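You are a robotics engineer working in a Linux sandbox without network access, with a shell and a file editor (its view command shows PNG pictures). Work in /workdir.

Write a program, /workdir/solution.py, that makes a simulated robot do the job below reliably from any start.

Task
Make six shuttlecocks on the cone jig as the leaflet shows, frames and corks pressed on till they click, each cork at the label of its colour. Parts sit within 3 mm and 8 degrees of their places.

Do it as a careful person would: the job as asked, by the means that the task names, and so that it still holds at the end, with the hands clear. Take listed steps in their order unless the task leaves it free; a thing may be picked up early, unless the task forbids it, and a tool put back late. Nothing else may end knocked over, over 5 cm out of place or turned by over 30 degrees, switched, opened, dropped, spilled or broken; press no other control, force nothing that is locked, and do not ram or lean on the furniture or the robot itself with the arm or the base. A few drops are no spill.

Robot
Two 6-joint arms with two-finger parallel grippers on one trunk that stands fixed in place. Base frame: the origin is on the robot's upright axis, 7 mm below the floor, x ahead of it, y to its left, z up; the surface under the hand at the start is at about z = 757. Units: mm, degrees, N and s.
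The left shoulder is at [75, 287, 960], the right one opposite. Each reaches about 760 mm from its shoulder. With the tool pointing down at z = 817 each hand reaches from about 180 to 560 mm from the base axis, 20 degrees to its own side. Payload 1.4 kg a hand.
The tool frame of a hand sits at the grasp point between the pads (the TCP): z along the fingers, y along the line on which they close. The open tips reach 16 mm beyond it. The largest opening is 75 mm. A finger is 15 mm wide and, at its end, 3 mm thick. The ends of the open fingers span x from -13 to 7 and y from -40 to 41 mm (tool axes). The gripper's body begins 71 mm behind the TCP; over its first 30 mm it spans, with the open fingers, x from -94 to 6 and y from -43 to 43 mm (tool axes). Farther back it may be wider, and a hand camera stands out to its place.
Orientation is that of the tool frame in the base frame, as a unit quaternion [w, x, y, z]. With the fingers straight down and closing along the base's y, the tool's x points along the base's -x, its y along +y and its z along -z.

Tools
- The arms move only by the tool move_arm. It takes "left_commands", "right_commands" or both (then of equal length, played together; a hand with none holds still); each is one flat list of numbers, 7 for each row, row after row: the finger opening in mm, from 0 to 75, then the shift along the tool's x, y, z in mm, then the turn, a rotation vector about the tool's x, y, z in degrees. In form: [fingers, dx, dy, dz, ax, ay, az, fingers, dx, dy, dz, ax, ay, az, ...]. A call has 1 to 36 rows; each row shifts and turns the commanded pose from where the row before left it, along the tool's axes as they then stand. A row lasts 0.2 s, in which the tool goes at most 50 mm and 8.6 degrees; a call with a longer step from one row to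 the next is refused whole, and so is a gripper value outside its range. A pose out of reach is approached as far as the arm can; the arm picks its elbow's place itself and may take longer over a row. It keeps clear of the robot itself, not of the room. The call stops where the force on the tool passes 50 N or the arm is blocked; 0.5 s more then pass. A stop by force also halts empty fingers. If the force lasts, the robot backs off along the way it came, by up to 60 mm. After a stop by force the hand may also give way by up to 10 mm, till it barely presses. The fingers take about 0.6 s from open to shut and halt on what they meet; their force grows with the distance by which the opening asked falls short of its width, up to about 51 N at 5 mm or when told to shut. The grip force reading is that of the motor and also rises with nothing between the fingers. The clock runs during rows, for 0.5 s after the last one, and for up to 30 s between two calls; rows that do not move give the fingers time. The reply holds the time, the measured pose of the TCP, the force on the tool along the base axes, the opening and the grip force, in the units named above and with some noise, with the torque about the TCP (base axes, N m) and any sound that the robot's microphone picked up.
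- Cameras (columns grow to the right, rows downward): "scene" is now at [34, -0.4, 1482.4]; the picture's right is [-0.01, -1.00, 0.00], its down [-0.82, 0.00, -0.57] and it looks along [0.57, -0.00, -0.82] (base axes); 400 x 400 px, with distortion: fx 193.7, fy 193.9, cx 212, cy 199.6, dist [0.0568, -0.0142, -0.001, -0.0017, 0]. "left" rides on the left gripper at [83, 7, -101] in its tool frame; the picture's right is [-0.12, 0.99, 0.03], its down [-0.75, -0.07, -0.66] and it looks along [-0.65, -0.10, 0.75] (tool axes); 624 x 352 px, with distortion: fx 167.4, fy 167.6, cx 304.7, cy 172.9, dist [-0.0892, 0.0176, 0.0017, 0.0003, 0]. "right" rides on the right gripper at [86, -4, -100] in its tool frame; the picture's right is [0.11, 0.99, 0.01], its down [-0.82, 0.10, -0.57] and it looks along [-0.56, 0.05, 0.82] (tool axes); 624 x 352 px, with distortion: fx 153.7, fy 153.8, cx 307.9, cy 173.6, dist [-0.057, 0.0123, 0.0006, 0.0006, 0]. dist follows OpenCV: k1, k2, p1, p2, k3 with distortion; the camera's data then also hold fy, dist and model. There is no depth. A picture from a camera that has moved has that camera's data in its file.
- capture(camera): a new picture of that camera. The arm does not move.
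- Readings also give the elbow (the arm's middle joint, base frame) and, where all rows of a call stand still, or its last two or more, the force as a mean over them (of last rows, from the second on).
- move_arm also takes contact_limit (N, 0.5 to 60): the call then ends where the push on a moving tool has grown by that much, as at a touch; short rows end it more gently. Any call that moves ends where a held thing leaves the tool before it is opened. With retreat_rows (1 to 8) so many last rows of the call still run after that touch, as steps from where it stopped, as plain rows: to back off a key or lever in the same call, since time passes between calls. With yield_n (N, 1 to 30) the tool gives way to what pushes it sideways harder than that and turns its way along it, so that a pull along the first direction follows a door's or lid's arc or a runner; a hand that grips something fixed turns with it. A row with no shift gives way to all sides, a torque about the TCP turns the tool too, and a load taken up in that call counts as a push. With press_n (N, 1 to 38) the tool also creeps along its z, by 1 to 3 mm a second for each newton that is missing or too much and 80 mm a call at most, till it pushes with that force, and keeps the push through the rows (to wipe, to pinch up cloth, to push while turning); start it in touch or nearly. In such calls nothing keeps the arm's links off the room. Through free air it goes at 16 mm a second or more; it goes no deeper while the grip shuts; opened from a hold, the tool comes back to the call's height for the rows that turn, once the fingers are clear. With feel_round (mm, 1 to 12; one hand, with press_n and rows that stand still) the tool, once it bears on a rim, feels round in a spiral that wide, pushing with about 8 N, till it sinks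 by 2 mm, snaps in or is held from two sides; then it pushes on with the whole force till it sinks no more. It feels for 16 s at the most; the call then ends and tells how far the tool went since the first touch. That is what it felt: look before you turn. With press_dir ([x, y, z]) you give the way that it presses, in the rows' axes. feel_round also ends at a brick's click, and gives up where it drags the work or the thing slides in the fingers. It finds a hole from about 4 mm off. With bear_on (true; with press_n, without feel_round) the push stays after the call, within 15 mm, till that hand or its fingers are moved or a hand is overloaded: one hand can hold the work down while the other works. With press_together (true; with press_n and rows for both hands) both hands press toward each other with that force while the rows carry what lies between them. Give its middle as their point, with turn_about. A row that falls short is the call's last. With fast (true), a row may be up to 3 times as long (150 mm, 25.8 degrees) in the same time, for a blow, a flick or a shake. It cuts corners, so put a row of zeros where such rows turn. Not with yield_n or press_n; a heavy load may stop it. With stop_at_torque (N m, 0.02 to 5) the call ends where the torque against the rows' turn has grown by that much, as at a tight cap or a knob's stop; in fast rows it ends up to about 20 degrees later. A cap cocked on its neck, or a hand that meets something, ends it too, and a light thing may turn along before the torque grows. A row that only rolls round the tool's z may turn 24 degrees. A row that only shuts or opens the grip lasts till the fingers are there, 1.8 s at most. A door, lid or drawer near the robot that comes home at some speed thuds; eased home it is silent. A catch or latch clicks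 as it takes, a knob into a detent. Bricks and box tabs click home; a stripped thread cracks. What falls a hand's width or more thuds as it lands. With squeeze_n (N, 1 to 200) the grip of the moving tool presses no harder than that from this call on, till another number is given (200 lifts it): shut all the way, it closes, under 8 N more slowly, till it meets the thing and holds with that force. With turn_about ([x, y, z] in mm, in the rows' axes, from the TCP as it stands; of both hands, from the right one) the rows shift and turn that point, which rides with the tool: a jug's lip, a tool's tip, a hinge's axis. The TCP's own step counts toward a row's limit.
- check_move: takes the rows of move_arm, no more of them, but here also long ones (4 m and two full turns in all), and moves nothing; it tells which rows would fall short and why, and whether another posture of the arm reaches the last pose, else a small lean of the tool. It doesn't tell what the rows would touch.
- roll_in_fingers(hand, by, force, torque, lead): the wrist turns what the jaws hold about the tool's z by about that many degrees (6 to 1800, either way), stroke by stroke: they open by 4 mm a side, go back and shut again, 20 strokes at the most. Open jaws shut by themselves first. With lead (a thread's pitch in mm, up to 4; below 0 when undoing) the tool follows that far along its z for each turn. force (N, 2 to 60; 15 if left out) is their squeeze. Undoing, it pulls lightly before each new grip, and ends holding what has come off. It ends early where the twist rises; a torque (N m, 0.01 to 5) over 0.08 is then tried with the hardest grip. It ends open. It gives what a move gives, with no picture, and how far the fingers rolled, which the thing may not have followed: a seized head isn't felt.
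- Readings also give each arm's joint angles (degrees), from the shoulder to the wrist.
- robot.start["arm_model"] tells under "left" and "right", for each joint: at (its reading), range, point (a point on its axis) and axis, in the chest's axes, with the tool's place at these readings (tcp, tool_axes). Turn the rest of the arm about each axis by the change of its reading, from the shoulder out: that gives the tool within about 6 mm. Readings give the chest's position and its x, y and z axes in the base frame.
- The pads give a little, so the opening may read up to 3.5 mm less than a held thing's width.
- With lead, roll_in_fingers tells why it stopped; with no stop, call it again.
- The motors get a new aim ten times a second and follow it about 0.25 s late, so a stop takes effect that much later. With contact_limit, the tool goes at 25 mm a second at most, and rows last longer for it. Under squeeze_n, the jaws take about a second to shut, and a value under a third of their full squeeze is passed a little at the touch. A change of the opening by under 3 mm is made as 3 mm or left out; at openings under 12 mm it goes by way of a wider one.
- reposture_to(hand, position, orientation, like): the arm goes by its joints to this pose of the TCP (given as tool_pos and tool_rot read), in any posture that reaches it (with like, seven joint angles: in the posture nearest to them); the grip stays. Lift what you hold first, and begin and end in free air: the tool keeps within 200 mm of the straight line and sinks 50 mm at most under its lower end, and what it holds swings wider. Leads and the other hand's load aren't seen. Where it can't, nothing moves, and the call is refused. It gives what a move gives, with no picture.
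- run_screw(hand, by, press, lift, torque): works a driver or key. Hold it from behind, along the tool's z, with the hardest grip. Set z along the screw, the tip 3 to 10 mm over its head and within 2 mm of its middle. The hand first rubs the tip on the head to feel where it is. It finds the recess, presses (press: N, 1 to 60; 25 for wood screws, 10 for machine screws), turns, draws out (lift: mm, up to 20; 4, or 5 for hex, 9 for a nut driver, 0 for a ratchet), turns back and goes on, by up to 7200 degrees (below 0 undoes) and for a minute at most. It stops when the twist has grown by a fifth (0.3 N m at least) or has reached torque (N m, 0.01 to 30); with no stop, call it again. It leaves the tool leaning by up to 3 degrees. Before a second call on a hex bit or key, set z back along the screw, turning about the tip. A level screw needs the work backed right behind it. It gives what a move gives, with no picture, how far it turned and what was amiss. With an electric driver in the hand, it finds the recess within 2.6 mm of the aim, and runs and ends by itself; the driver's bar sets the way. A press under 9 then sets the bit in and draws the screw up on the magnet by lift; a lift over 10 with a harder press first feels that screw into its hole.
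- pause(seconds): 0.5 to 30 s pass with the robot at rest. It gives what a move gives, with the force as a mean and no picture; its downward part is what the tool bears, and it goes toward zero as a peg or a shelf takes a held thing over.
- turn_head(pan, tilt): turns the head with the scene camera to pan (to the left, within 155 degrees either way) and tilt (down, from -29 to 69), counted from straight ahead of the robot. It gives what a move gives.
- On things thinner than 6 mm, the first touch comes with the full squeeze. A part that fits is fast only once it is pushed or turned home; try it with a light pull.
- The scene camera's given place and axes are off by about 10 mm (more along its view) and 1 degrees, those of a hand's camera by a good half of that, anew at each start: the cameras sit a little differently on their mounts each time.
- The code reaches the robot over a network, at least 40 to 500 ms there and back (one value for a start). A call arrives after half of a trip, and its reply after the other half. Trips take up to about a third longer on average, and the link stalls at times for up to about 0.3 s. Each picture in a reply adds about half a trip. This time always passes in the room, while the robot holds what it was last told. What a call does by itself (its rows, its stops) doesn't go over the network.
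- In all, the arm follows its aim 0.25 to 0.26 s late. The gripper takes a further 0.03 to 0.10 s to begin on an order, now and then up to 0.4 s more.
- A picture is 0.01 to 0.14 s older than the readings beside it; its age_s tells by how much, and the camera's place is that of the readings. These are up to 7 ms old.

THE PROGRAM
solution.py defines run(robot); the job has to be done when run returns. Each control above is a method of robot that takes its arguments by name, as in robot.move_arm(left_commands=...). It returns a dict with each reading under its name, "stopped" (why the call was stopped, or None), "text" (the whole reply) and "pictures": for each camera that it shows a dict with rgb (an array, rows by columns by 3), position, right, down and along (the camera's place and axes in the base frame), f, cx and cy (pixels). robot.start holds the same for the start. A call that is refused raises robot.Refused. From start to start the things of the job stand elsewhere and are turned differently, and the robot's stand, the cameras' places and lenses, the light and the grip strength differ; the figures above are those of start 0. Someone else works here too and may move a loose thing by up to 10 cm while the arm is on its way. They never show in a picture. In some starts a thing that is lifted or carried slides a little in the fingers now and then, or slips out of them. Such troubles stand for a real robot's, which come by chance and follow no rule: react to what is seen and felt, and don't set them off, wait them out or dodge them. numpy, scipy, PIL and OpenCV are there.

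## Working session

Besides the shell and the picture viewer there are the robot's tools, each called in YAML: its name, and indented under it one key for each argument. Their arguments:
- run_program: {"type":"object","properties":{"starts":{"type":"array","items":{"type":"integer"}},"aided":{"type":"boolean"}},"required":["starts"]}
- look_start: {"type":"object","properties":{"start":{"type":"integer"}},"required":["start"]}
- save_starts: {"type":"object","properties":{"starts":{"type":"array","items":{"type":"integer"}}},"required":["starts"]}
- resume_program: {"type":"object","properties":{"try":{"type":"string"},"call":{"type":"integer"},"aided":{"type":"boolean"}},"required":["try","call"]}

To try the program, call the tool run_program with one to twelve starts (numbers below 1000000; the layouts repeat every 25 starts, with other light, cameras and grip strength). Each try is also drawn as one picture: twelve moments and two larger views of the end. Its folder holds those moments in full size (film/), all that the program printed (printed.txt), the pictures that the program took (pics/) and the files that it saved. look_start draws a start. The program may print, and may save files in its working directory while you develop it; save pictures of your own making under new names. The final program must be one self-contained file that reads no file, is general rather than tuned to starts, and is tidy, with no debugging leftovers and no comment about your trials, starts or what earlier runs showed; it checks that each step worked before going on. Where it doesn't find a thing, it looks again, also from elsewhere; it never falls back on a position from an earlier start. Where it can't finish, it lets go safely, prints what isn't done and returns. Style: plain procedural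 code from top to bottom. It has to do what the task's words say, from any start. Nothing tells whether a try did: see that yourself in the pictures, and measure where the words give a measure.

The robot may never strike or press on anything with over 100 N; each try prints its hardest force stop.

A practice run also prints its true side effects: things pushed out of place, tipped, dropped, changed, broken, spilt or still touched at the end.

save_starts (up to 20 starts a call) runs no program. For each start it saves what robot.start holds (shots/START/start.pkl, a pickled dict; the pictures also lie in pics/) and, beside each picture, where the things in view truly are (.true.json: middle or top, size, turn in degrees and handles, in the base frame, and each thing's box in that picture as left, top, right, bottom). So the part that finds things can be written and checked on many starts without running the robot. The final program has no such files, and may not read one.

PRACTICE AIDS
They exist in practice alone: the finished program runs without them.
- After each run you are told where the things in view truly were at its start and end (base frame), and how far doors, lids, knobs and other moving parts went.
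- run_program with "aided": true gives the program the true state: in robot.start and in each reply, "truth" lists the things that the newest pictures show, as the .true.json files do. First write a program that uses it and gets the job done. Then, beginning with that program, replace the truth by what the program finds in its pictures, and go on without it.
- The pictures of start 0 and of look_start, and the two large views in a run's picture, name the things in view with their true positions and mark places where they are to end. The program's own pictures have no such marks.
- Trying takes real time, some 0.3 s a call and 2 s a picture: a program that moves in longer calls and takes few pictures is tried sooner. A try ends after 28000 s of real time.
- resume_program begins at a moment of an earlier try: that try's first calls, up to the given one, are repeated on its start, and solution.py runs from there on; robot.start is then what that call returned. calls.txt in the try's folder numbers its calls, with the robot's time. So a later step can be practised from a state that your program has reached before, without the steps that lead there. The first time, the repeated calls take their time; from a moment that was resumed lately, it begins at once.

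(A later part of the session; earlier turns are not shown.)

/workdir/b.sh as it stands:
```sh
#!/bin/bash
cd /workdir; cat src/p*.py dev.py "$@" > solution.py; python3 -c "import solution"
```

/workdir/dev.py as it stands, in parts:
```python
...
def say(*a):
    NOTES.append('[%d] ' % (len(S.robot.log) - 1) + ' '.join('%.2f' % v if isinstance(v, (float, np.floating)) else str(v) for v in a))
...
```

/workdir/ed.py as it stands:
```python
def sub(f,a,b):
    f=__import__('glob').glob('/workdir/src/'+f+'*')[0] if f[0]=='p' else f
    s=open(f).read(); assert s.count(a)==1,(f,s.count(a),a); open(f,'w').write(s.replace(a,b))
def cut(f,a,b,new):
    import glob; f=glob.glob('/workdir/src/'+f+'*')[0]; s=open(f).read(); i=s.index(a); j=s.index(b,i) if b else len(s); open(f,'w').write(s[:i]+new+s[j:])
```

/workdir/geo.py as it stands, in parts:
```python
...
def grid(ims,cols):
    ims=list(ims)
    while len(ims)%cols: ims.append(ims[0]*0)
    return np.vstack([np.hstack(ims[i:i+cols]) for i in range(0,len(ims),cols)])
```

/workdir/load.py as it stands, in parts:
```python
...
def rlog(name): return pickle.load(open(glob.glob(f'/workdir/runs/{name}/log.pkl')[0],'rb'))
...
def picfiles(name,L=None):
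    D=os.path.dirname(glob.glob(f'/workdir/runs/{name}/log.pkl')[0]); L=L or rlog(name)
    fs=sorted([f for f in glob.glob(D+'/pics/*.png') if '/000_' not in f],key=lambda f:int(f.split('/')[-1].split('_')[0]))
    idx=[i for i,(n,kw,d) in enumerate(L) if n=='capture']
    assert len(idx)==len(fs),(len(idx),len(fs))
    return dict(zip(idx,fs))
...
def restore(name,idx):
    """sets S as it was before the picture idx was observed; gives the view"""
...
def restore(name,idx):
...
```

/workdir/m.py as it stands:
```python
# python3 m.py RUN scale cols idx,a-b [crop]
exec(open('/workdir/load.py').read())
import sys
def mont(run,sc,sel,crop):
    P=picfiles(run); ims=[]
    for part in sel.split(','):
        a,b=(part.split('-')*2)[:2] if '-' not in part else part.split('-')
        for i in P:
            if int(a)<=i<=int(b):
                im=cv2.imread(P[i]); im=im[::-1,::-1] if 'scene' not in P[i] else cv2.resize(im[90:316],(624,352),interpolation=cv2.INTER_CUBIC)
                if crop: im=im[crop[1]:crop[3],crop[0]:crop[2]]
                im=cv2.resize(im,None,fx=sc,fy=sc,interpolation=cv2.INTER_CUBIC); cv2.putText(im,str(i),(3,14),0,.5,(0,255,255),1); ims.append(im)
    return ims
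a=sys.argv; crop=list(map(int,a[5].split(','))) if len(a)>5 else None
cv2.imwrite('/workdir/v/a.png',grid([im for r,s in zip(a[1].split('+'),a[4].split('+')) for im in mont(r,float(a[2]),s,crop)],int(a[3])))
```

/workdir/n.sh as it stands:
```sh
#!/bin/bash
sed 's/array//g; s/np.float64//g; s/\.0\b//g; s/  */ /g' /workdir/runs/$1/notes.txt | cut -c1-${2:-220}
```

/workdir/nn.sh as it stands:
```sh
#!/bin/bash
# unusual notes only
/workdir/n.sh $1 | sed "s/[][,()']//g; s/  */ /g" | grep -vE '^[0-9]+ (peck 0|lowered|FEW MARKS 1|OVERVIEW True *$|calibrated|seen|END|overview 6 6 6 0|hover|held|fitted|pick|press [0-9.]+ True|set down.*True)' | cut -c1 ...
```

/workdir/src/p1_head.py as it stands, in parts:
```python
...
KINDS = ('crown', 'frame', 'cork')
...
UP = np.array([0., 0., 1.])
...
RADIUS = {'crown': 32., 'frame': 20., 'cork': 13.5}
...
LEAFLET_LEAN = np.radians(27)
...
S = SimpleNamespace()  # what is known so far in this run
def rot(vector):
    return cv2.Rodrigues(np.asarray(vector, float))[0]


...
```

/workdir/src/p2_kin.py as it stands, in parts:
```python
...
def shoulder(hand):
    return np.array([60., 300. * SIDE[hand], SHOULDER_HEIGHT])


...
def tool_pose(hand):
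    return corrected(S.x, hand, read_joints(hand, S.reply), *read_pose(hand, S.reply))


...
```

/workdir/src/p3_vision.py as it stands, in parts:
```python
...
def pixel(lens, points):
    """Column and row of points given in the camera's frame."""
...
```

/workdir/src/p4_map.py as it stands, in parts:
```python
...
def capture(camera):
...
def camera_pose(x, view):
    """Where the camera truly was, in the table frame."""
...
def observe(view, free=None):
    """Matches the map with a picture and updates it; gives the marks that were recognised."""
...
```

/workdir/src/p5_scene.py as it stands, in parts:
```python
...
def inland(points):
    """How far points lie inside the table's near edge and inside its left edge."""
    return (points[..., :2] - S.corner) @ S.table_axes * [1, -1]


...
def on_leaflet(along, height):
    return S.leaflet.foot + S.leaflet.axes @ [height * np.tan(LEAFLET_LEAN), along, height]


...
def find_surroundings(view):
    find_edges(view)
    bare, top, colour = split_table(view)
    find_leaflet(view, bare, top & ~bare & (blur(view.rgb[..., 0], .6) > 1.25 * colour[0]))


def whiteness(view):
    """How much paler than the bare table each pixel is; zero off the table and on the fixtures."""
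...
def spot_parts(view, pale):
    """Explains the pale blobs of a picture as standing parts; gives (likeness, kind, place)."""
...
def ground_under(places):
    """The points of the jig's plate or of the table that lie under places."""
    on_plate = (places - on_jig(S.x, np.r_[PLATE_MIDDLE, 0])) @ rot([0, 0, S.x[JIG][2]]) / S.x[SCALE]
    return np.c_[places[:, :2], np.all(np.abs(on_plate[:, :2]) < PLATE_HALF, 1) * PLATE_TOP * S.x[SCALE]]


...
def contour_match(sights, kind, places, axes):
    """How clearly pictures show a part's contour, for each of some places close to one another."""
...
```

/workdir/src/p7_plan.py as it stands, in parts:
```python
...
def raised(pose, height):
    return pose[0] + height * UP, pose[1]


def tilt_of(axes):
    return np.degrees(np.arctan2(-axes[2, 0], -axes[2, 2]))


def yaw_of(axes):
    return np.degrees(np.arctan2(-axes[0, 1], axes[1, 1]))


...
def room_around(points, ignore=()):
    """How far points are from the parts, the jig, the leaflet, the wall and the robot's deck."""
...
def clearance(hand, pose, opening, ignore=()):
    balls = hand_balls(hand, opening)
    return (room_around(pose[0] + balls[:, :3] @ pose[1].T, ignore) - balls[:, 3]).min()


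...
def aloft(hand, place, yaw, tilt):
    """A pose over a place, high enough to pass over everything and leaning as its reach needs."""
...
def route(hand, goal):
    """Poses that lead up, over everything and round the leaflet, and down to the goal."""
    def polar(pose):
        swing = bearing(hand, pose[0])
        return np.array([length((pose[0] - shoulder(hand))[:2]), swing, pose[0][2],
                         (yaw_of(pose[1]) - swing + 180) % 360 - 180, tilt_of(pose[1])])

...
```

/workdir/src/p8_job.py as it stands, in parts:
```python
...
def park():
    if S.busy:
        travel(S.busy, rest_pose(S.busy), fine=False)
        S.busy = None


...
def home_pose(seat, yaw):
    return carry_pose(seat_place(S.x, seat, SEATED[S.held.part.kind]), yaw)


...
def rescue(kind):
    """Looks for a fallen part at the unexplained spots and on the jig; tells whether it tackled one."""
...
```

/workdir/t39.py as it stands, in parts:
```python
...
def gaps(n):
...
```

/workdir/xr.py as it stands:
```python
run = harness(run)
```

run_program:
  starts: [335,336,337,338,339,340]
  aided: true

```text
start 335: the program ran to its end; ended at 1613 s after 738 calls; force stops 0; side effects: none; picture: runs/038_start335/film.png
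truly, at the start (base frame, mm): feather crown middle [342.0, 79.0, 769.0], turned -45.0 degrees; feather crown middle [697.0, -304.0, 769.0], turned -63.0 degrees; feather crown middle [537.0, 240.0, 769.0], turned 14.0 degrees; feather crown middle [642.0, 209.0, 769.0], turned 118.0 degrees; feather crown middle [671.0, -177.0, 769.0], turned 27.0 degrees; feather crown middle [363.0, 214.0, 769.0], turned 56.0 degrees; nylon frame middle [306.0, -156.0, 769.0], turned -113.0 degrees; green-striped cork middle [540.0, -363.0, 760.0], turned 23.0 degrees; nylon frame middle [370.0, -195.0, 769.0], turned -13.0 degrees; green-striped cork middle [313.0, -384.0, 760.0], turned 24.0 degrees; nylon frame middle [467.0, -189.0, 769.0], turned -78.0 degrees; blue-striped cork middle [444.0, -410.0, 760.0], turned 52.0 degrees; nylon frame middle [493.0, -278.0, 769.0], turned -45.0 degrees; blue-striped cork middle [602.0, -393.0, 760.0], turned 175.0 degrees; nylon frame middle [323.0, -62.0, 769.0], turned -133.0 degrees; red-striped cork middle [384.0, -362.0, 760.0], turned 38.0 degrees
truly, at the end (base frame, mm): feather crown middle [465.0, -87.0, 784.0], turned -71.0 degrees; feather crown middle [557.0, -95.0, 784.0], turned -127.0 degrees; feather crown middle [481.0, 109.0, 784.0], turned -3.0 degrees; feather crown middle [573.0, 101.0, 784.0], turned 107.0 degrees; feather crown middle [565.0, 2.0, 784.0], turned 50.0 degrees; feather crown middle [473.0, 10.0, 784.0], turned 41.0 degrees; nylon frame middle [573.0, 101.0, 821.0], turned -73.0 degrees; green-striped cork middle [573.0, 101.0, 848.0], turned 143.0 degrees; nylon frame middle [565.0, 2.0, 821.0], turned -7.0 degrees; green-striped cork middle [481.0, 109.0, 848.0], turned 114.0 degrees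; nylon frame middle [557.0, -95.0, 821.0], turned -71.0 degrees; blue-striped cork middle [473.0, 10.0, 848.0], turned 104.0 degrees; nylon frame middle [465.0, -87.0, 821.0], turned -21.0 degrees; blue-striped cork middle [565.0, 2.0, 848.0], turned -143.0 degrees; nylon frame middle [481.0, 109.0, 821.0], turned -101.0 degrees; red-striped cork middle [557.0, -95.0, 848.0], turned 72.0 degrees

start 336: the program ran to its end; ended at 2079 s after 956 calls; force stops 0; side effects: none; picture: runs/038_start336/film.png
truly, at the start (base frame, mm): feather crown middle [530.0, -193.0, 762.0], turned -136.0 degrees; feather crown middle [585.0, 270.0, 762.0], turned -133.0 degrees; feather crown middle [610.0, -181.0, 762.0], turned -167.0 degrees; feather crown middle [423.0, 412.0, 762.0], turned -5.0 degrees; feather crown middle [440.0, 335.0, 762.0], turned -145.0 degrees; feather crown middle [595.0, 390.0, 762.0], turned -135.0 degrees; nylon frame middle [341.0, -72.0, 762.0], turned -58.0 degrees; green-striped cork middle [577.0, -297.0, 754.0], turned -179.0 degrees; nylon frame middle [382.0, -209.0, 762.0], turned 42.0 degrees; green-striped cork middle [461.0, -279.0, 754.0], turned -100.0 degrees; nylon frame middle [586.0, -100.0, 762.0], turned -52.0 degrees; blue-striped cork middle [389.0, -384.0, 754.0], turned -170.0 degrees; nylon frame middle [448.0, -148.0, 762.0], turned 63.0 degrees; blue-striped cork middle [518.0, -384.0, 754.0], turned 137.0 degrees; nylon frame middle [352.0, 318.0, 762.0], turned -177.0 degrees; red-striped cork middle [664.0, -367.0, 754.0], turned 156.0 degrees
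truly, at the end (base frame, mm): feather crown middle [477.0, -15.0, 776.0], turned -112.0 degrees; feather crown middle [559.0, 82.0, 776.0], turned -146.0 degrees; feather crown middle [565.0, -11.0, 776.0], turned -148.0 degrees; feather crown middle [555.0, 174.0, 776.0], turned -38.0 degrees; feather crown middle [469.0, 169.0, 776.0], turned -169.0 degrees; feather crown middle [473.0, 77.0, 776.0], turned -179.0 degrees; nylon frame middle [469.0, 169.0, 811.0], turned -37.0 degrees; green-striped cork middle [555.0, 174.0, 837.0], turned -64.0 degrees; nylon frame middle [473.0, 77.0, 811.0], turned 67.0 degrees; green-striped cork middle [469.0, 169.0, 837.0], turned -23.0 degrees; nylon frame middle [565.0, -11.0, 811.0], turned -44.0 degrees; blue-striped cork middle [473.0, 77.0, 837.0], turned -114.0 degrees; nylon frame middle [477.0, -15.0, 811.0], turned 77.0 degrees; blue-striped cork middle [559.0, 82.0, 837.0], turned -138.0 degrees; nylon frame middle [559.0, 82.0, 811.0], turned 82.0 degrees; red-striped cork middle [565.0, -11.0, 837.0], turned -168.0 degrees

start 337: the program ran to its end; ended at 6247 s after 2246 calls; force stops 0; side effects: none; picture: runs/038_start337/film.png
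truly, at the start (base frame, mm): feather crown middle [414.0, 243.0, 768.0], turned -161.0 degrees; feather crown middle [294.0, 144.0, 768.0], turned 63.0 degrees; feather crown middle [305.0, 333.0, 768.0], turned -126.0 degrees; feather crown middle [658.0, 326.0, 768.0], turned -31.0 degrees; feather crown middle [538.0, 284.0, 768.0], turned -24.0 degrees; feather crown middle [654.0, -297.0, 768.0], turned 160.0 degrees; nylon frame middle [305.0, -67.0, 769.0], turned -127.0 degrees; green-striped cork middle [272.0, -237.0, 760.0], turned -64.0 degrees; nylon frame middle [291.0, -186.0, 769.0], turned 86.0 degrees; green-striped cork middle [420.0, -356.0, 760.0], turned -57.0 degrees; nylon frame middle [527.0, 367.0, 769.0], turned -16.0 degrees; blue-striped cork middle [419.0, -445.0, 760.0], turned 65.0 degrees; nylon frame middle [472.0, -254.0, 769.0], turned 167.0 degrees; blue-striped cork middle [269.0, -288.0, 760.0], turned -49.0 degrees; nylon frame middle [567.0, -73.0, 769.0], turned 128.0 degrees; red-striped cork middle [315.0, -454.0, 760.0], turned 121.0 degrees
truly, at the end (base frame, mm): feather crown middle [418.0, 129.0, 782.0], turned 179.0 degrees; feather crown middle [408.0, 37.0, 782.0], turned 48.0 degrees; feather crown middle [400.0, -54.0, 782.0], turned 178.0 degrees; feather crown middle [485.0, -62.0, 782.0], turned -74.0 degrees; feather crown middle [504.0, 120.0, 782.0], turned -37.0 degrees; feather crown middle [494.0, 29.0, 782.0], turned -158.0 degrees; nylon frame middle [504.0, 120.0, 817.0], turned -94.0 degrees; green-striped cork middle [504.0, 120.0, 842.0], turned -19.0 degrees; nylon frame middle [543.0, -338.0, 764.0], turned -120.0 degrees; green-striped cork middle [418.0, 129.0, 842.0], turned 1.0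 degrees; nylon frame middle [418.0, 129.0, 817.0], turned -49.0 degrees; blue-striped cork middle [472.0, -210.0, 762.0], turned -162.0 degrees; nylon frame middle [485.0, -62.0, 817.0], turned -169.0 degrees; blue-striped cork middle [408.0, 37.0, 842.0], turned -39.0 degrees; nylon frame middle [408.0, 37.0, 817.0], turned 134.0 degrees; red-striped cork middle [400.0, -54.0, 842.0], turned -172.0 degrees
Not done: the far cone at the blue label lacks its frame, cork.

start 338: the program ran to its end; ended at 2306 s after 886 calls; force stops 0; side effects: none; picture: runs/038_start338/film.png
truly, at the start (base frame, mm): feather crown middle [261.0, 22.0, 759.0], turned -91.0 degrees; feather crown middle [595.0, -160.0, 759.0], turned 15.0 degrees; feather crown middle [367.0, 308.0, 759.0], turned -11.0 degrees; feather crown middle [277.0, 414.0, 759.0], turned 3.0 degrees; feather crown middle [279.0, 307.0, 759.0], turned -153.0 degrees; feather crown middle [503.0, 391.0, 759.0], turned -127.0 degrees; nylon frame middle [284.0, -64.0, 759.0], turned -112.0 degrees; green-striped cork middle [488.0, -223.0, 751.0], turned 155.0 degrees; nylon frame middle [315.0, -124.0, 759.0], turned 12.0 degrees; green-striped cork middle [500.0, -142.0, 751.0], turned 22.0 degrees; nylon frame middle [463.0, -78.0, 759.0], turned -13.0 degrees; blue-striped cork middle [458.0, -278.0, 751.0], turned 17.0 degrees; nylon frame middle [376.0, -125.0, 759.0], turned 151.0 degrees; blue-striped cork middle [398.0, -281.0, 751.0], turned -121.0 degrees; nylon frame middle [540.0, -60.0, 759.0], turned 46.0 degrees; red-striped cork middle [353.0, -212.0, 751.0], turned 102.0 degrees
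truly, at the end (base frame, mm): feather crown middle [411.0, 10.0, 773.0], turned -102.0 degrees; feather crown middle [403.0, 100.0, 773.0], turned 44.0 degrees; feather crown middle [496.0, 20.0, 773.0], turned -63.0 degrees; feather crown middle [392.0, 191.0, 773.0], turned -52.0 degrees; feather crown middle [487.0, 110.0, 773.0], turned -166.0 degrees; feather crown middle [478.0, 200.0, 773.0], turned -147.0 degrees; nylon frame middle [478.0, 200.0, 808.0], turned -64.0 degrees; green-striped cork middle [392.0, 191.0, 832.0], turned -97.0 degrees; nylon frame middle [496.0, 20.0, 808.0], turned 35.0 degrees; green-striped cork middle [478.0, 200.0, 832.0], turned 81.0 degrees; nylon frame middle [411.0, 10.0, 808.0], turned -128.0 degrees; blue-striped cork middle [487.0, 110.0, 832.0], turned 101.0 degrees; nylon frame middle [487.0, 110.0, 808.0], turned 179.0 degrees; blue-striped cork middle [403.0, 100.0, 832.0], turned -75.0 degrees; nylon frame middle [403.0, 100.0, 808.0], turned 68.0 degrees; red-striped cork middle [411.0, 10.0, 832.0], turned 126.0 degrees

start 339: the program ran to its end; ended at 1957 s after 827 calls; force stops 1, the hardest at 50 N; side effects: none; picture: runs/038_start339/film.png
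truly, at the start (base frame, mm): feather crown middle [428.0, -193.0, 781.0], turned 93.0 degrees; feather crown middle [633.0, -244.0, 781.0], turned -66.0 degrees; feather crown middle [452.0, 274.0, 781.0], turned -127.0 degrees; feather crown middle [558.0, 386.0, 781.0], turned 74.0 degrees; feather crown middle [632.0, -120.0, 781.0], turned 25.0 degrees; feather crown middle [332.0, 122.0, 781.0], turned -81.0 degrees; nylon frame middle [363.0, -2.0, 781.0], turned -128.0 degrees; green-striped cork middle [401.0, -354.0, 772.0], turned 22.0 degrees; nylon frame middle [333.0, -171.0, 781.0], turned -133.0 degrees; green-striped cork middle [573.0, -336.0, 772.0], turned -49.0 degrees; nylon frame middle [512.0, -113.0, 781.0], turned 137.0 degrees; blue-striped cork middle [374.0, -293.0, 772.0], turned -98.0 degrees; nylon frame middle [273.0, 394.0, 781.0], turned 155.0 degrees; blue-striped cork middle [424.0, -264.0, 772.0], turned -79.0 degrees; nylon frame middle [634.0, 262.0, 781.0], turned 80.0 degrees; red-striped cork middle [694.0, -173.0, 772.0], turned -61.0 degrees
truly, at the end (base frame, mm): feather crown middle [472.0, -26.0, 797.0], turned 109.0 degrees; feather crown middle [569.0, -19.0, 797.0], turned -45.0 degrees; feather crown middle [552.0, 186.0, 797.0], turned -138.0 degrees; feather crown middle [455.0, 179.0, 797.0], turned 18.0 degrees; feather crown middle [463.0, 76.0, 797.0], turned 41.0 degrees; feather crown middle [560.0, 84.0, 797.0], turned -70.0 degrees; nylon frame middle [455.0, 179.0, 836.0], turned -98.0 degrees; green-striped cork middle [455.0, 179.0, 864.0], turned 110.0 degrees; nylon frame middle [472.0, -26.0, 836.0], turned -127.0 degrees; green-striped cork middle [552.0, 186.0, 864.0], turned 18.0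 degrees; nylon frame middle [569.0, -19.0, 836.0], turned 143.0 degrees; blue-striped cork middle [560.0, 84.0, 864.0], turned -24.0 degrees; nylon frame middle [552.0, 186.0, 836.0], turned 118.0 degrees; blue-striped cork middle [463.0, 76.0, 864.0], turned -44.0 degrees; nylon frame middle [560.0, 84.0, 836.0], turned 60.0 degrees; red-striped cork middle [472.0, -26.0, 864.0], turned -54.0 degrees

start 340: the program ran to its end; ended at 4114 s after 1451 calls; force stops 0; side effects: none; picture: runs/038_start340/film.png
truly, at the start (base frame, mm): feather crown middle [330.0, 58.0, 778.0], turned -109.0 degrees; feather crown middle [527.0, -150.0, 778.0], turned -4.0 degrees; feather crown middle [537.0, 249.0, 778.0], turned 59.0 degrees; feather crown middle [456.0, 399.0, 778.0], turned -62.0 degrees; feather crown middle [622.0, 259.0, 778.0], turned -12.0 degrees; feather crown middle [390.0, -253.0, 778.0], turned -37.0 degrees; nylon frame middle [392.0, -171.0, 778.0], turned 173.0 degrees; green-striped cork middle [353.0, -354.0, 769.0], turned -126.0 degrees; nylon frame middle [353.0, 324.0, 778.0], turned -119.0 degrees; green-striped cork middle [488.0, -445.0, 769.0], turned -79.0 degrees; nylon frame middle [362.0, 189.0, 778.0], turned 10.0 degrees; blue-striped cork middle [464.0, -389.0, 769.0], turned 23.0 degrees; nylon frame middle [498.0, -244.0, 778.0], turned -161.0 degrees; blue-striped cork middle [515.0, -303.0, 769.0], turned -165.0 degrees; nylon frame middle [661.0, -124.0, 778.0], turned -24.0 degrees; red-striped cork middle [614.0, -266.0, 769.0], turned -155.0 degrees
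truly, at the end (base frame, mm): feather crown middle [491.0, 153.0, 793.0], turned -84.0 degrees; feather crown middle [591.0, -41.0, 793.0], turned -2.0 degrees; feather crown middle [494.0, 54.0, 793.0], turned -147.0 degrees; feather crown middle [584.0, 156.0, 793.0], turned -109.0 degrees; feather crown middle [689.0, 161.0, 782.0], turned -148.0 degrees; feather crown middle [498.0, -44.0, 793.0], turned -20.0 degrees; nylon frame middle [494.0, 54.0, 831.0], turned -21.0 degrees; green-striped cork middle [491.0, 153.0, 858.0], turned -43.0 degrees; nylon frame middle [491.0, 153.0, 831.0], turned -138.0 degrees; green-striped cork middle [584.0, 156.0, 858.0], turned 17.0 degrees; nylon frame middle [584.0, 156.0, 831.0], turned 16.0 degrees; blue-striped cork middle [464.0, -389.0, 769.0], turned 23.0 degrees; nylon frame middle [498.0, -44.0, 831.0], turned -52.0 degrees; blue-striped cork middle [494.0, 54.0, 858.0], turned -102.0 degrees; nylon frame middle [591.0, -41.0, 831.0], turned -16.0 degrees; red-striped cork middle [498.0, -44.0, 858.0], turned 173.0 degrees
Not done: the far cone at the blue label lacks its crown, frame, cork.
```

```bash
cd /workdir && cat > rr.sh <<'E'
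#!/bin/bash
for d in /workdir/runs/$1*; do n=$(basename $d); echo "== $n"; /workdir/nn.sh $n ${2:-90} | grep -E "^[0-9]+ (FALLEN|TAKE|NO GRIP|LOST|NOT THERE|set down|HELD BACK|REACH|BAD|SEARCH|REFIT|STOP [^s]|NO WAY)" | sed -E 's/([0-9]{2,})\.[0-9]*/\1/g' | head -${3:-60} | paste -sd';' | sed 's/  */ /g'; done
E
chmod +x rr.sh; ./rr.sh 038 90 45
```

```text
== 038_start335
82 LOST crown staged drop 6;185 LOST crown staged drop 8;196 REFIT crown;249 LOST frame staged drop 6;266 FALLEN? frame 0.20 655 -64 25 -43 -0.7 -90;277 FALLEN? frame 0.76 503 -136 33 2.6 0.1 100 ;286 FALLEN frame 0.70 503 -137 32 -0.5 -1.4 100 ;293 TAKE right 20 6.13 0.01 20 27 1.3 -0.4 -0.3;395 LOST frame staged drop 1;577 LOST cork staged drop 6;593 FALLEN? cork 0.76 515 57 28 -13 29 94;600 TAKE left 15 -38 0.00 -4 26 2.5 -0.4 -1.5
== 038_start336
64 LOST crown staged drop 5;103 NOT THERE crown 639 140;115 FALLEN? crown 0.62 625 152 20 -32 89 -31;125 TAKE left 49 -55 0.02 -36 44 6.6 -1.7 -0.6;195 LOST crown staged drop 5;227 NOT THERE crown 522 -175;239 FALLEN? crown 0.78 513 -167 6.6 0. 5.3 -99;250 TAKE left 45 0.59 0.04 -36 60 0.9 -0.5 -1.3;261 set down 500 340 30 False;267 NOT THERE crown 496 357;279 FALLEN? crown 0.77 488 368 22 -30 86 -38;286 TAKE left -4.86 100 0.00 52 40 -1.6 -1.1 -2.3;296 set down 460 360 23 False;302 NOT THERE crown 581 376;314 FALLEN? crown 0.76 563 368 6.1 7.1 3.7 -99;321 TAKE left 52 -10 0.04 -36 61 0. 0.5 -1.2;331 set down 500 340 30 False;337 NOT THERE crown 487 361;349 FALLEN? crown 0.77 482 372 22 -24 89 -38;356 TAKE left -4.42 95 0.01 52 38 -2.7 -0.2 -3.2;402 LOST frame staged drop 4;439 NOT THERE frame 616 249;451 FALLEN? frame 0.90 606 252 15 -97 8.7 -19;458 TAKE left 49 -0.28 0.00 -36 26 -0.1 0.5 -1. ;543 LOST frame staged drop 10;553 REFIT frame;775 LOST cork staged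 drop 4;791 FALLEN? cork 0.57 414 50 26 1.5 33 94;800 FALLEN cork 0.88 414 50 27 -8.2 18 97;807 TAKE left 31 -31 0.00 20 24 1.1 -1.1 -0.1
== 038_start337
73 LOST crown staged drop 6;90 FALLEN? crown 0.78 416 31 50 11 0.7 99;99 FALLEN crown 0.83 414 30 49 5.2 0.6 99;106 TAKE left 9.57 -1.40 -0.03 12 39 -0. 2.5 -1.8;180 NOT THERE crown 720 224;186 NOT THERE cork 651 156;192 NOT THERE crown 616 102;199 NOT THERE cork 595 40;205 HELD BACK 2.9 -4.1 8.5;206 NOT THERE frame 597 -42;214 NOT THERE crown 738 320;220 NOT THERE crown 719 223;225 HELD BACK 5.4 3.5 25;302 LOST crown staged drop 3;319 NOT THERE cork 718 290 ;324 HELD BACK 1.6 2.5 16;325 NOT THERE crown 703 234 ;332 HELD BACK 2.5 1.6 23;390 LOST frame staged drop 3;401 NOT THERE cork 355 -139;407 NOT THERE cork 672 203;413 NOT THERE cork 718 290 ;418 HELD BACK 1. 0.8 21;423 NOT THERE crown 730 342;429 NOT THERE cork 355 -139;435 NOT THERE cork 672 203;441 NOT THERE crown 703 233;447 NOT THERE cork 672 203;452 HELD BACK -3.6 2.6 13;453 NOT THERE crown 718 241;461 NOT THERE crown 738 350 ;467 NOT THERE cork 718 289;473 NOT THERE cork 353 -139;479 NOT THERE crown 735 345;485 NOT THERE cork 773 367 ;490 HELD BACK 5.6 -1.7 28;495 NOT THERE cork 769 365;501 NOT THERE cork 718 289;508 NOT THERE crown 601 1.2;513 HELD BACK 2.9 0.9 25;519 NOT THERE cork 594 56;525 NOT THERE cork 355 -139;543 FALLEN? frame 0.34 654 170 20 -56 -80 -16;552 FALLEN? frame 0.42 642 10 19 -60 43 66;561 FALLEN frame 0.36 644 17 23 -78 14 59
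== 038_start338
57 LOST crown staged drop 7;79 FALLEN? crown 0.58 444 66 46 5.9 6.4 99;88 FALLEN crown 0.82 444 65 46 5.5 2.2 99;95 TAKE left 9.06 8.15 -0.04 12 40 -0.8 -0.2 -2.5;183 LOST crown staged drop 3;253 LOST frame staged drop 1;349 NOT THERE frame 291 183;361 FALLEN? frame 0.91 296 180 14 10 -96 -24;371 TAKE left -37 -57 0.23 52 24 -0.1 -2.5 0.4;397 LOST frame staged drop 4;414 FALLEN? frame 0.27 347 200 27 96 14 -20;423 FALLEN? frame 0.47 452 8.1 26 26 -93 -22;432 FALLEN frame 0.52 454 7.4 26 33 -90 -24;444 TAKE right -46 -105 0.04 52 0.00 13 4.9 9.5;464 FALLEN? frame 0.29 347 199 27 97 15 -19;473 FALLEN? frame 0.43 452 15 24 27 -94 -17 ;482 FALLEN frame 0.46 452 14 26 18 -93 -30;492 TAKE right -40 -120 0.25 52 25 2.5 1.1 0.6;599 REACH;603 REACH;747 LOST cork staged drop 4
== 038_start339
59 LOST crown staged drop 1;133 FALLEN? crown 0.21 498 76 58 69 -33 63;142 FALLEN? crown 0.37 603 -128 39 -2.8 11 99;154 FALLEN crown 0.47 605 -129 38 -0.7 9. 99;161 TAKE right 27 1.76 -0.09 28 44 3.8 1.3 2.1;234 LOST crown staged drop 6;295 LOST frame staged drop 1;391 LOST frame None;448 NOT THERE frame 329 343;460 FALLEN? frame 0.79 333 335 15 87 -42 -24;469 TAKE left -35 -31 -0.00 52 27 0.6 0.3 -0.2;659 LOST cork staged drop 4;675 FALLEN? cork 0.54 418 58 28 5.4 40 91;684 FALLEN cork 0.81 416 58 28 -27 13 95;691 TAKE left 37 21 -0.08 20 27 1.8 -1. -0.1
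== 038_start340
65 LOST crown staged drop 2;83 NOT THERE cork 666 151;101 FALLEN? crown 0.33 713 124 23 -48 87 -5.8;110 FALLEN crown 0.35 724 77 7.8 -12 24 -96;119 FALLEN? crown 0.26 663 201 17 -54 28 -79 ;130 FALLEN? crown 0.32 594 -35 44 30 12 94;139 FALLEN crown 0.25 588 -37 47 2.1 -0.6 100 ;224 LOST crown staged drop 5;240 FALLEN? crown 0.34 715 127 23 -44 88 -12;249 FALLEN crown 0.37 720 93 46 70 0.9 71;258 FALLEN? crown 0.60 526 78 32 31 -86 -39;267 FALLEN crown 0.59 526 78 32 33 -85 -39;277 TAKE left 49 -32 -0.51 52 0.00 2.5 -1.7 -12;291 FALLEN? crown 0.33 715 126 24 -49 86 -5. ;300 FALLEN crown 0.35 722 92 45 71 1.1 69;309 FALLEN? crown 0.27 667 207 18 -53 30 -78;320 FALLEN? crown 0.26 414 -27 20 68 62 -36;326 NOT THERE crown 398 -44;338 FALLEN? crown 0.33 715 125 23 -48 87 -7.7;347 FALLEN crown 0.35 722 93 46 71 0.6 69;358 FALLEN? crown 0.75 412 -27 20 66 61 -43;367 TAKE left -24 92 -0.26 52 42 3.2 -3.9 1. ;377 set down 340 -60 18 False;389 FALLEN? crown 0.33 715 127 23 -47 87 -8.5;398 FALLEN crown 0.35 722 94 45 72 0.2 69;407 FALLEN? crown 0.25 617 55 62 54 -34 76;418 FALLEN? crown 0.26 590 62 46 20 6.7 97;440 SEARCH crown;449 NOT THERE cork 661 163;461 FALLEN? crown 0.34 713 128 23 -46 87 -9.6;470 FALLEN crown 0.36 720 94 46 70 0.3 70;479 FALLEN? crown 0.28 665 207 18 -52 31 -79 ;491 FALLEN? crown 0.27 590 64 45 16 12 98;547 SEARCH crown;556 NOT THERE cork 667 149;568 FALLEN? crown 0.33 625 142 58 76 -18 62;577 FALLEN crown 0.30 624 142 63 64 -22 73;586 FALLEN? crown 0.25 616 55 61 54 -34 76;598 FALLEN? crown 0.28 588 63 46 20 12 97 ;601 SEARCH crown;609 NOT THERE cork 659 150;621 FALLEN? crown 0.35 624 143 60 72 -16 66;630 FALLEN crown 0.27 624 141 60 68 -29 66;639 FALLEN? crown 0.28 667 215 18 -52 32 -79 ;650 FALLEN? crown 0.26 588 64 45 18 3.7 98
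```

```bash
cd /workdir && cat > t85.py <<'E'
import builtins; builtins.say=print
from load import *
import sys
run=sys.argv[1]; L=rlog(run); idx=[i for i in restore(run,None) if L[i][1]['camera']=='scene']; print(idx[:12])
ims=[]
for i in [idx[int(a)] for a in sys.argv[2:]]:
    v=restore(run,i); observe(v); print(i,S.leaflet and (S.leaflet.foot.round(),S.leaflet.half_width,S.leaflet.axes[0].round(2)))
    im=v.rgb.astype(np.uint8)[...,::-1].copy(); w=whiteness(v); eye,axes=camera_pose(S.x,v)
    im=cv2.resize(im,None,fx=2,fy=2,interpolation=cv2.INTER_CUBIC)
    if S.leaflet:
        sheet=[on_leaflet(side*S.leaflet.half_width,h) for side,h in ((-1,0),(1,0),(1,290),(-1,290))]; cv2.polylines(im,[np.int32(2*pixel(v.lens,(sheet-eye)@axes))],True,(0,0,255))
    ims.append(im[140:640,150:650])
cv2.imwrite('v/a.png',np.hstack(ims))
E
python3 t85.py 038_start337 2 3
```

```text
[4, 5, 26, 81, 119, 177, 183, 189, 195, 202, 211, 217]
26 (array([665., -29.,   0.]), np.float64(221.0), array([0.99, 0.12, 0.  ]))
81 (array([665., -29.,   0.]), np.float64(221.0), array([0.99, 0.12, 0.  ]))
```

View /workdir/v/a.png

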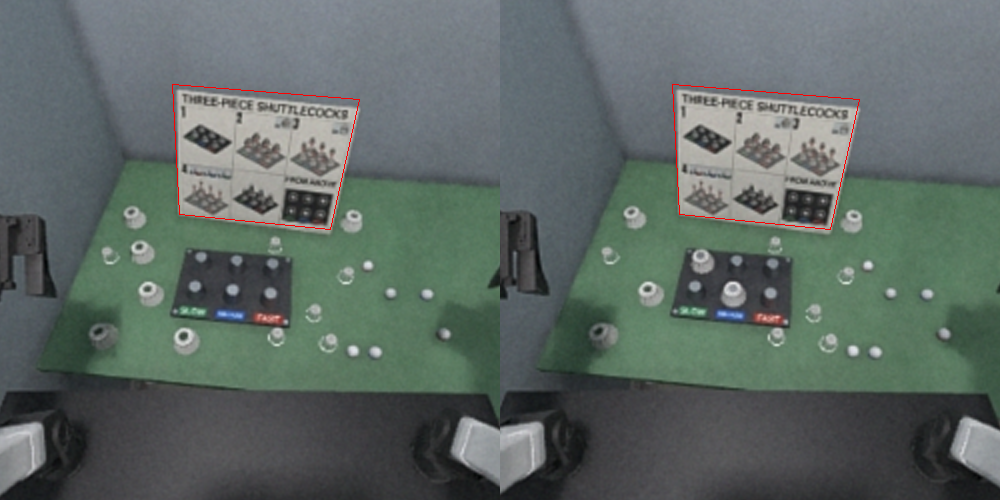

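```bash
cd /workdir && python3 t85.py 038_start337 4 5; ./n.sh 038_start337 | awk -F'[][]' '$2>=106 && $2<=180' | cut -c1-110; ./n.sh 037_start337 | awk -F'[][]' '$2>=60 && $2<=200' | grep -E 'pick|overv|HELD'| cut -c1-110
```

```text
[4, 5, 26, 81, 119, 177, 183, 189, 195, 202, 211, 217]
119 (array([665., -29.,   0.]), np.float64(221.0), array([0.99, 0.12, 0.  ]))
177 (array([665., -29.,   0.]), np.float64(221.0), array([0.99, 0.12, 0.  ]))
[106] TAKE left 9.57 -1.40 -0.03 12 39.60 [-0. 2.5 -1.8]
[113] lowered [ 0.5 -0.1 3.3]
[116] set down [420. 360. -2.5] True
[116] OVERVIEW True []
[119] overview [5, 6, 6] 0
[124] FEW MARKS 1 False
[126] pick crown left 32 [668.6 317.7] off [ 0.5 -0.2 -0.4]
[129] held 0.48 [-0.8 -0.2 -0.2]
[135] hover [-0.5 0.3 10. ]
[136] peck 0 [ 0.1 -0.5 1.4]
[138] fitted crown 45.00 -95.00
[139] seen 45.00 -95.00 1 [1]
[147] FEW MARKS 1 False
[149] FEW MARKS 1 False
[151] FEW MARKS 1 False
[153] FEW MARKS 1 False
[157] pick crown right 32 [ 659.4 -304.2] off [ 0.4 -0.1 2.5]
[160] held 0.41 [-0.5 0.4 -0.1]
[166] SLID 1.25
[168] SLID 0.75
[170] hover [0.2 1.5 9.8]
[171] peck 0 [-0.6 0.8 -0.4]
[173] fitted crown 45.00 0.00
[174] seen 45.00 0.00 1 [1]
[174] OVERVIEW False [('frame', 5, ([573.1, -80.3]))]
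[177] overview [7, 7, 9] 0
[177] INSPECT frame [828.7 243.9] 0 22
[177] INSPECT cork [846.9 285.3] 0 21
[177] INSPECT cork [785.7 270.7] 0 20
[177] INSPECT crown [720.1 224.9] 0 19
[180] NOT THERE crown [720.1 224.9]
[180] OVERVIEW True []
[67] pick crown right 12 [301.1 137.3] off [1.7 0.7 2.3]
[93] overview [4, 6, 6] 0
[104] pick crown left 32 [668.1 317.1] off [-1.6 0.5 -1.2]
[130] pick crown right 32 [ 658.9 -305.7] off [-0.5 0.1 0.9]
[154] pick crown left 12 [423. 236.5] off [ 0.7 -0.1 0. ]
[184] pick crown left 12 [424.2 123.3] off [ 0. -0.3 -0.3]
[192] overview [4, 8, 11] 0
```

View /workdir/v/a.png

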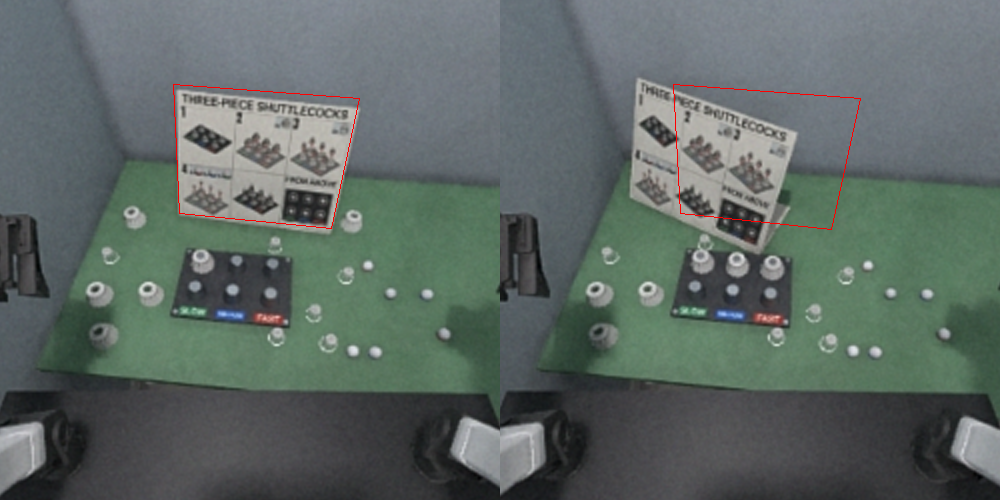

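```bash
cd /workdir && cat > t86.py <<'E'
import builtins; builtins.say=print
from load import *
run='038_start337'; L=rlog(run); P=picfiles(run,L)
restore(run,147)
for i in range(140,170):
    n,kw,d=L[i]
    if n=='move_arm' and 'right_commands' in kw:
        S.reply=d; p,R=tool_pose('right'); print(i,len(kw['right_commands'])//7,p.round(),round(tilt_of(R)),round(yaw_of(R)),d['right_contact_force'],round(clearance('right',(p,R),d['right_opening'],S.parts),1))
idx=[i for i in P if 139<=i<=168]; print(idx)
cv2.imwrite('v/a.png',grid([cv2.resize(cv2.imread(P[i])[::-1,::-1],None,fx=.75,fy=.75,interpolation=cv2.INTER_AREA) for i in (idx[1],idx[-5],idx[-3],idx[-2])],2))
E
python3 t86.py
```

```text
142 2 [ 260. -400.  309.] 25 -27 [0.8, 0.1, 0.5] 195.7
143 36 [ 652. -308.   79.] 32 -1 [-12.8, 0.1, -0.2] 18.4
144 2 [ 654. -307.   81.] 32 0 [0.8, 0.0, 0.4] 17.4
146 19 [ 656. -305.   60.] 32 -1 [1.2, 0.0, 0.2] 14.3
148 17 [ 658. -305.   60.] 32 -1 [2.1, -0.8, 0.6] 13.4
150 17 [ 654. -304.   55.] 32 -1 [1.2, -0.1, 0.3] 13.5
152 17 [ 656. -305.   56.] 32 0 [-0.8, -0.2, -0.6] 13.9
154 6 [ 656. -306.   50.] 32 -1 [8.6, 0.4, -1.0] 11.1
155 15 [ 655. -304.   43.] 32 0 [2.9, 1.1, -0.2] 9.2
156 15 [ 656. -305.   47.] 32 -1 [-2.8, 0.2, 0.3] 10.0
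157 15 [ 656. -305.   48.] 32 -1 [1.1, -0.3, -0.1] 10.3
158 3 [ 656. -305.   48.] 32 -1 [-0.3, 0.6, 0.1] 10.3
159 3 [ 656. -305.   48.] 32 -1 [1.6, -0.4, 0.1] 10.2
161 4 [ 654. -305.   65.] 31 -1 [-0.3, 0.1, -1.3] 17.9
162 4 [ 656. -304.  137.] 32 -1 [-4.2, 0.2, -0.6] 26.0
163 26 [500.  19. 105.] 32 36 [1.4, 0.8, 0.4] 49.0
165 23 [502.  23.  72.] 33 36 [1.0, 0.9, -0.7] 16.2
167 19 [500.  21.  73.] 33 36 [0.9, -0.6, 1.0] 17.3
169 19 [499.  20.  74.] 32 36 [-1.2, -0.2, 0.0] 18.0
[139, 145, 147, 149, 151, 153, 160, 164, 166, 168]
```

View /workdir/v/a.png

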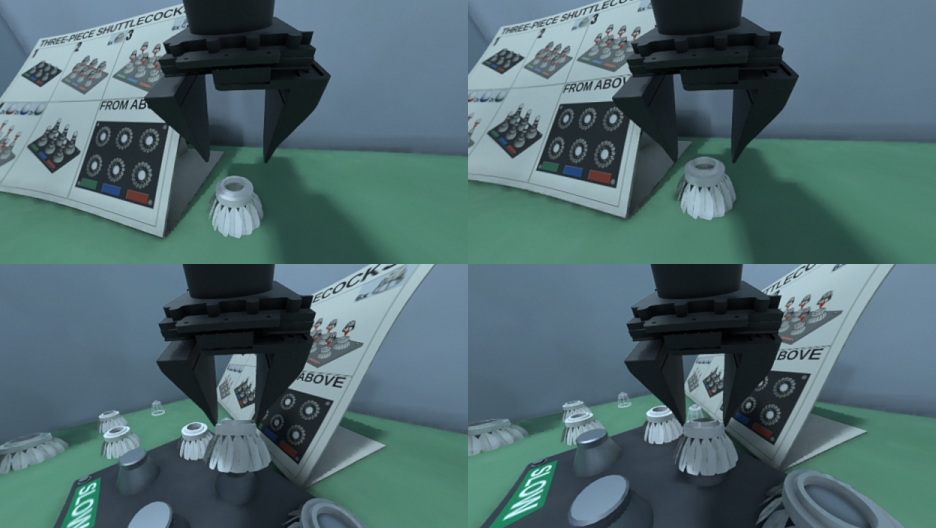

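```bash
cd /workdir && cat > t87.py <<'E'
import builtins; builtins.say=print
from load import *
run='038_start337'; L=rlog(run)
restore(run,164); S.reply=L[161][2]; S.opening['right']=0
seat=S.seats[1]; goal=raised(home_pose(seat,36),44)
for p,R in route('right',goal):
    foot=p+R@S.held.foot
    print(p.round(),round(tilt_of(R)),round(yaw_of(R)),round(clearance('right',(p,R),60.),1),round(room_around(foot[None])[0]-32,1),((foot-S.leaflet.foot)@S.leaflet.axes).round())
E
python3 t87.py
```

```text
[ 654. -304.  130.] 31 -1 24.8 16.1 [  26. -273.   82.]
[ 648. -266.  130.] 31 3 36.1 -12.1 [  15. -236.   82.]
[ 640. -229.  130.] 31 7 35.8 -0.7 [   2. -201.   82.]
[ 629. -194.  130.] 32 10 47.5 12.6 [ -13. -167.   82.]
[ 617. -159.  129.] 32 14 61.0 27.8 [ -30. -134.   82.]
[ 602. -125.  129.] 32 18 76.4 28.1 [ -49. -102.   82.]
[585. -93. 129.] 32 21 78.6 11.7 [-69. -72.  82.]
[566. -62. 129.] 32 25 78.3 11.9 [-92. -44.  82.]
[546. -33. 129.] 32 29 77.1 26.2 [-116.  -17.   82.]
[523.  -6. 129.] 32 32 73.0 10.0 [-141.    8.   82.]
[500.  20. 129.] 32 36 74.3 5.9 [-168.   31.   82.]
[500.  20. 105.] 32 36 50.5 -18.5 [-168.   31.   58.]
```

```bash
cd /workdir && cat > e15.py <<'E'
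from ed import sub, cut
sub('p7', '''    if S.leaflet:
        behind, along, _ = ((points - S.leaflet.foot) @ S.leaflet.axes).T
        gaps.append(np.max([z * np.sin(LEAFLET_LEAN) - behind * np.cos(LEAFLET_LEAN), behind - 220,
                            np.abs(along) - S.leaflet.half_width], 0) - 4)
    return np.min(gaps, 0)
''', '''    return np.minimum(np.min(gaps, 0), off_leaflet(points))
''')
sub('p7', '''def room_around(points''', '''def off_leaflet(points):
    if not S.leaflet:
        return np.inf
    behind, along, height = ((points - S.leaflet.foot) @ S.leaflet.axes).T
    return np.max([height * np.sin(LEAFLET_LEAN) - behind * np.cos(LEAFLET_LEAN), behind - 220,
                   np.abs(along) - S.leaflet.half_width], 0) - 4


def room_around(points''')
cut('p7', "    start, end = polar(tool_pose(hand))", None, '''    def passing(point, back):
        radius, swing, height, yaw, tilt = point
        place = shoulder(hand) * [1, 1, 0] + rot([0, 0, np.radians(swing)]) @ [radius - back, 0, height]
        return aloft(hand, place, swing + yaw, tilt)

    def clear(place, axes):
        if S.held and off_leaflet(place + axes @ S.held.foot) < RADIUS[S.held.part.kind] + 15:
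            return False
        return clearance(hand, (place, axes), 60.) > 12

    start, end = polar(tool_pose(hand)), polar(goal)
    points = np.linspace(start, end, int(max(np.abs(end - start) / [35, 4, 35, 6, 6])) + 2)
    backs = [next(back for back in range(0, 900, 15) if point[0] - back < 350 or clear(*passing(point, back)))
             for point in points[1:-1]]
    backs = ndimage.maximum_filter1d([0, *backs, 0], 3)
    return [passing(start, 0), *map(passing, points, backs), passing(end, 0), goal]


''')
E
python3 e15.py; python3 t87.py | head -6; python3 m.py 038_start340 .62 3 95 98 101 2>&1 | tail -1; python3 - <<'E'
import builtins; builtins.say=print
from load import *
for run in ('038_start340',):
    L=rlog(run); P=picfiles(run,L); print([i for i in P if 80<i<112 or 250<i<280])
    for i in (83,267): print([(np.round(t['centre']),round(t['tilt'])) for t in L[i][2]['truth'] if t['tilt']>3])
    cv2.imwrite('v/a.png',grid([cv2.resize(cv2.imread(P[i])[::-1,::-1],None,fx=.62,fy=.62,interpolation=cv2.INTER_AREA) for i in (95,98,101,261,264,267)],3))
E
```

```text
[ 654. -304.  130.] 31 -1 24.8 16.1 [  26. -273.   82.]
[ 609. -303.  130.] 31 -1 64.6 21.4 [ -19. -278.   82.]
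[ 603. -269.  130.] 31 3 65.5 27.3 [ -29. -245.   82.]
[ 595. -235.  130.] 31 7 74.7 38.2 [ -41. -212.   82.]
[ 600. -199.  130.] 32 10 73.0 38.1 [ -41. -176.   82.]
[ 602. -163.  129.] 32 14 73.5 40.2 [ -44. -139.   82.]
IndexError: list index out of range
[83, 86, 89, 90, 95, 98, 101, 104, 107, 110, 252, 255, 258, 261, 264, 267, 270]
[(array([610., 149., 808.]), 46)]
[(array([519.,  94., 795.]), 107), (array([610., 149., 808.]), 46)]
```

View /workdir/v/a.png

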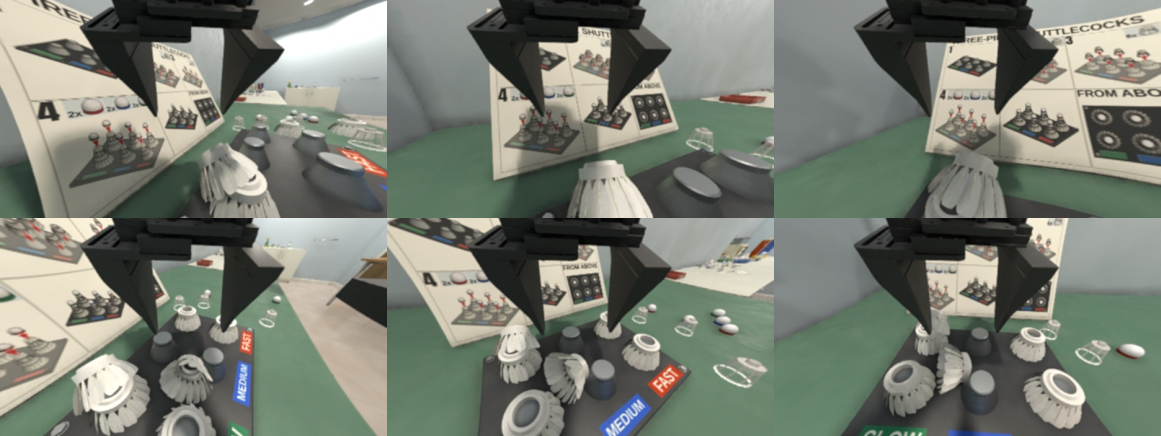

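```bash
cd /workdir && grep -n "maximum_filter1d" src/p7_plan.py && cat > t88.py <<'E'
import builtins; builtins.say=print
from load import *
from multiprocessing import Pool
def one(run):
    L=rlog(run); out=[]
    for i in [i for i in restore(run,None) if L[i][1]['camera']=='scene' and i>30][:12]:
        v=restore(run,i); observe(v); old=S.leaflet; c=S.corner.copy()
        if not old: continue
        find_surroundings(v); new=S.leaflet
        ends=lambda l:np.array([l.foot+s*l.half_width*l.axes[:,1] for s in (1,-1)])
        out.append((run,i,np.abs(ends(new)-ends(old)).max(),np.abs(S.corner-c).max()))
    return out
runs=[os.path.basename(r) for r in sorted(glob.glob('runs/03[5-8]_*'))]
R=sum(Pool(2).map(one,runs),[]); A=np.array([r[2:] for r in R]); print(len(R),np.percentile(A,[50,90,98,100],axis=0).T.round())
print([(r[0][2:],r[1],round(r[2])) for r in R if r[2]>15 and '337' not in r[0]][:30])
E
python3 t88.py
```

```text
275:    backs = ndimage.maximum_filter1d([0, *backs, 0], 3)
159 [[  7. 212. 213. 240.]
 [  5.  10.  22.  25.]]
[('5_start323', 218, 28), ('5_start323', 624, 21), ('7_start335', 527, 17), ('7_start336', 213, 19), ('7_start336', 280, 21), ('7_start336', 286, 22)]
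```

```bash
cd /workdir && cat > e16.py <<'E'
from ed import sub, cut
sub('p8', '''    park()
    view = capture('scene')
    observe(view)
    spots = [(kind, place) for likeness, kind, place in spot_parts(view, whiteness(view))
             if likeness > .55 and inland(place).min() > 8 and place[0] < 860 and place[1] > -700]
''', '''    def pale_spots():
        return [(kind, place) for likeness, kind, place in spot_parts(view, whiteness(view))
                if likeness > .55 and inland(place).min() > 8 and place[0] < 860 and place[1] > -700]

    park()
    view = capture('scene')
    observe(view)
    spots = pale_spots()
    if len(spots) > sum(len(KINDS) - seat.level for seat in S.seats) + 3:  # the leaflet may have been moved
        say('SURROUNDINGS', len(spots))
        find_surroundings(view)
        spots = pale_spots()
''')
sub('p5', "axes @ rot(np.r_[change[3:] / 25, 0])", "axes @ rot(np.r_[change[3:] / 25, 0] * (kind != 'cork'))")
sub('p5', '''        ground = ground_under(around + tile + near)
''', '''        ground = ground_under(around + tile + near)
        possible = off_leaflet(ground + 25 * UP) > 5
''')
sub('p5', "                scores = contour_match(sights, kind, places, axes)\n", "                scores = contour_match(sights, kind, places, axes) * possible\n")
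sub('p8', "def rescue(kind):", "def rescue(kind, least_score):")
sub('p8', "        if fallen.score > .3 and length", "        if fallen.score > .7 * least_score and length")
sub('p8', "        if fallen.score > .45 and stand_up", "        if fallen.score > least_score and stand_up")
sub('p8', "rescue(kind), True", "rescue(kind, .28 if searches else .42), True")
E
python3 e16.py && ./b.sh xdrop.py xr.py && sed -i 's/^DROP_AT = .*/DROP_AT = {"crown": (3,), "frame": (2, 5), "cork": (5,)}/' xdrop.py && ./b.sh xdrop.py xr.py; awk 'length>120' src/p*.py | grep -v 'say('
```

```text
(no output)
```

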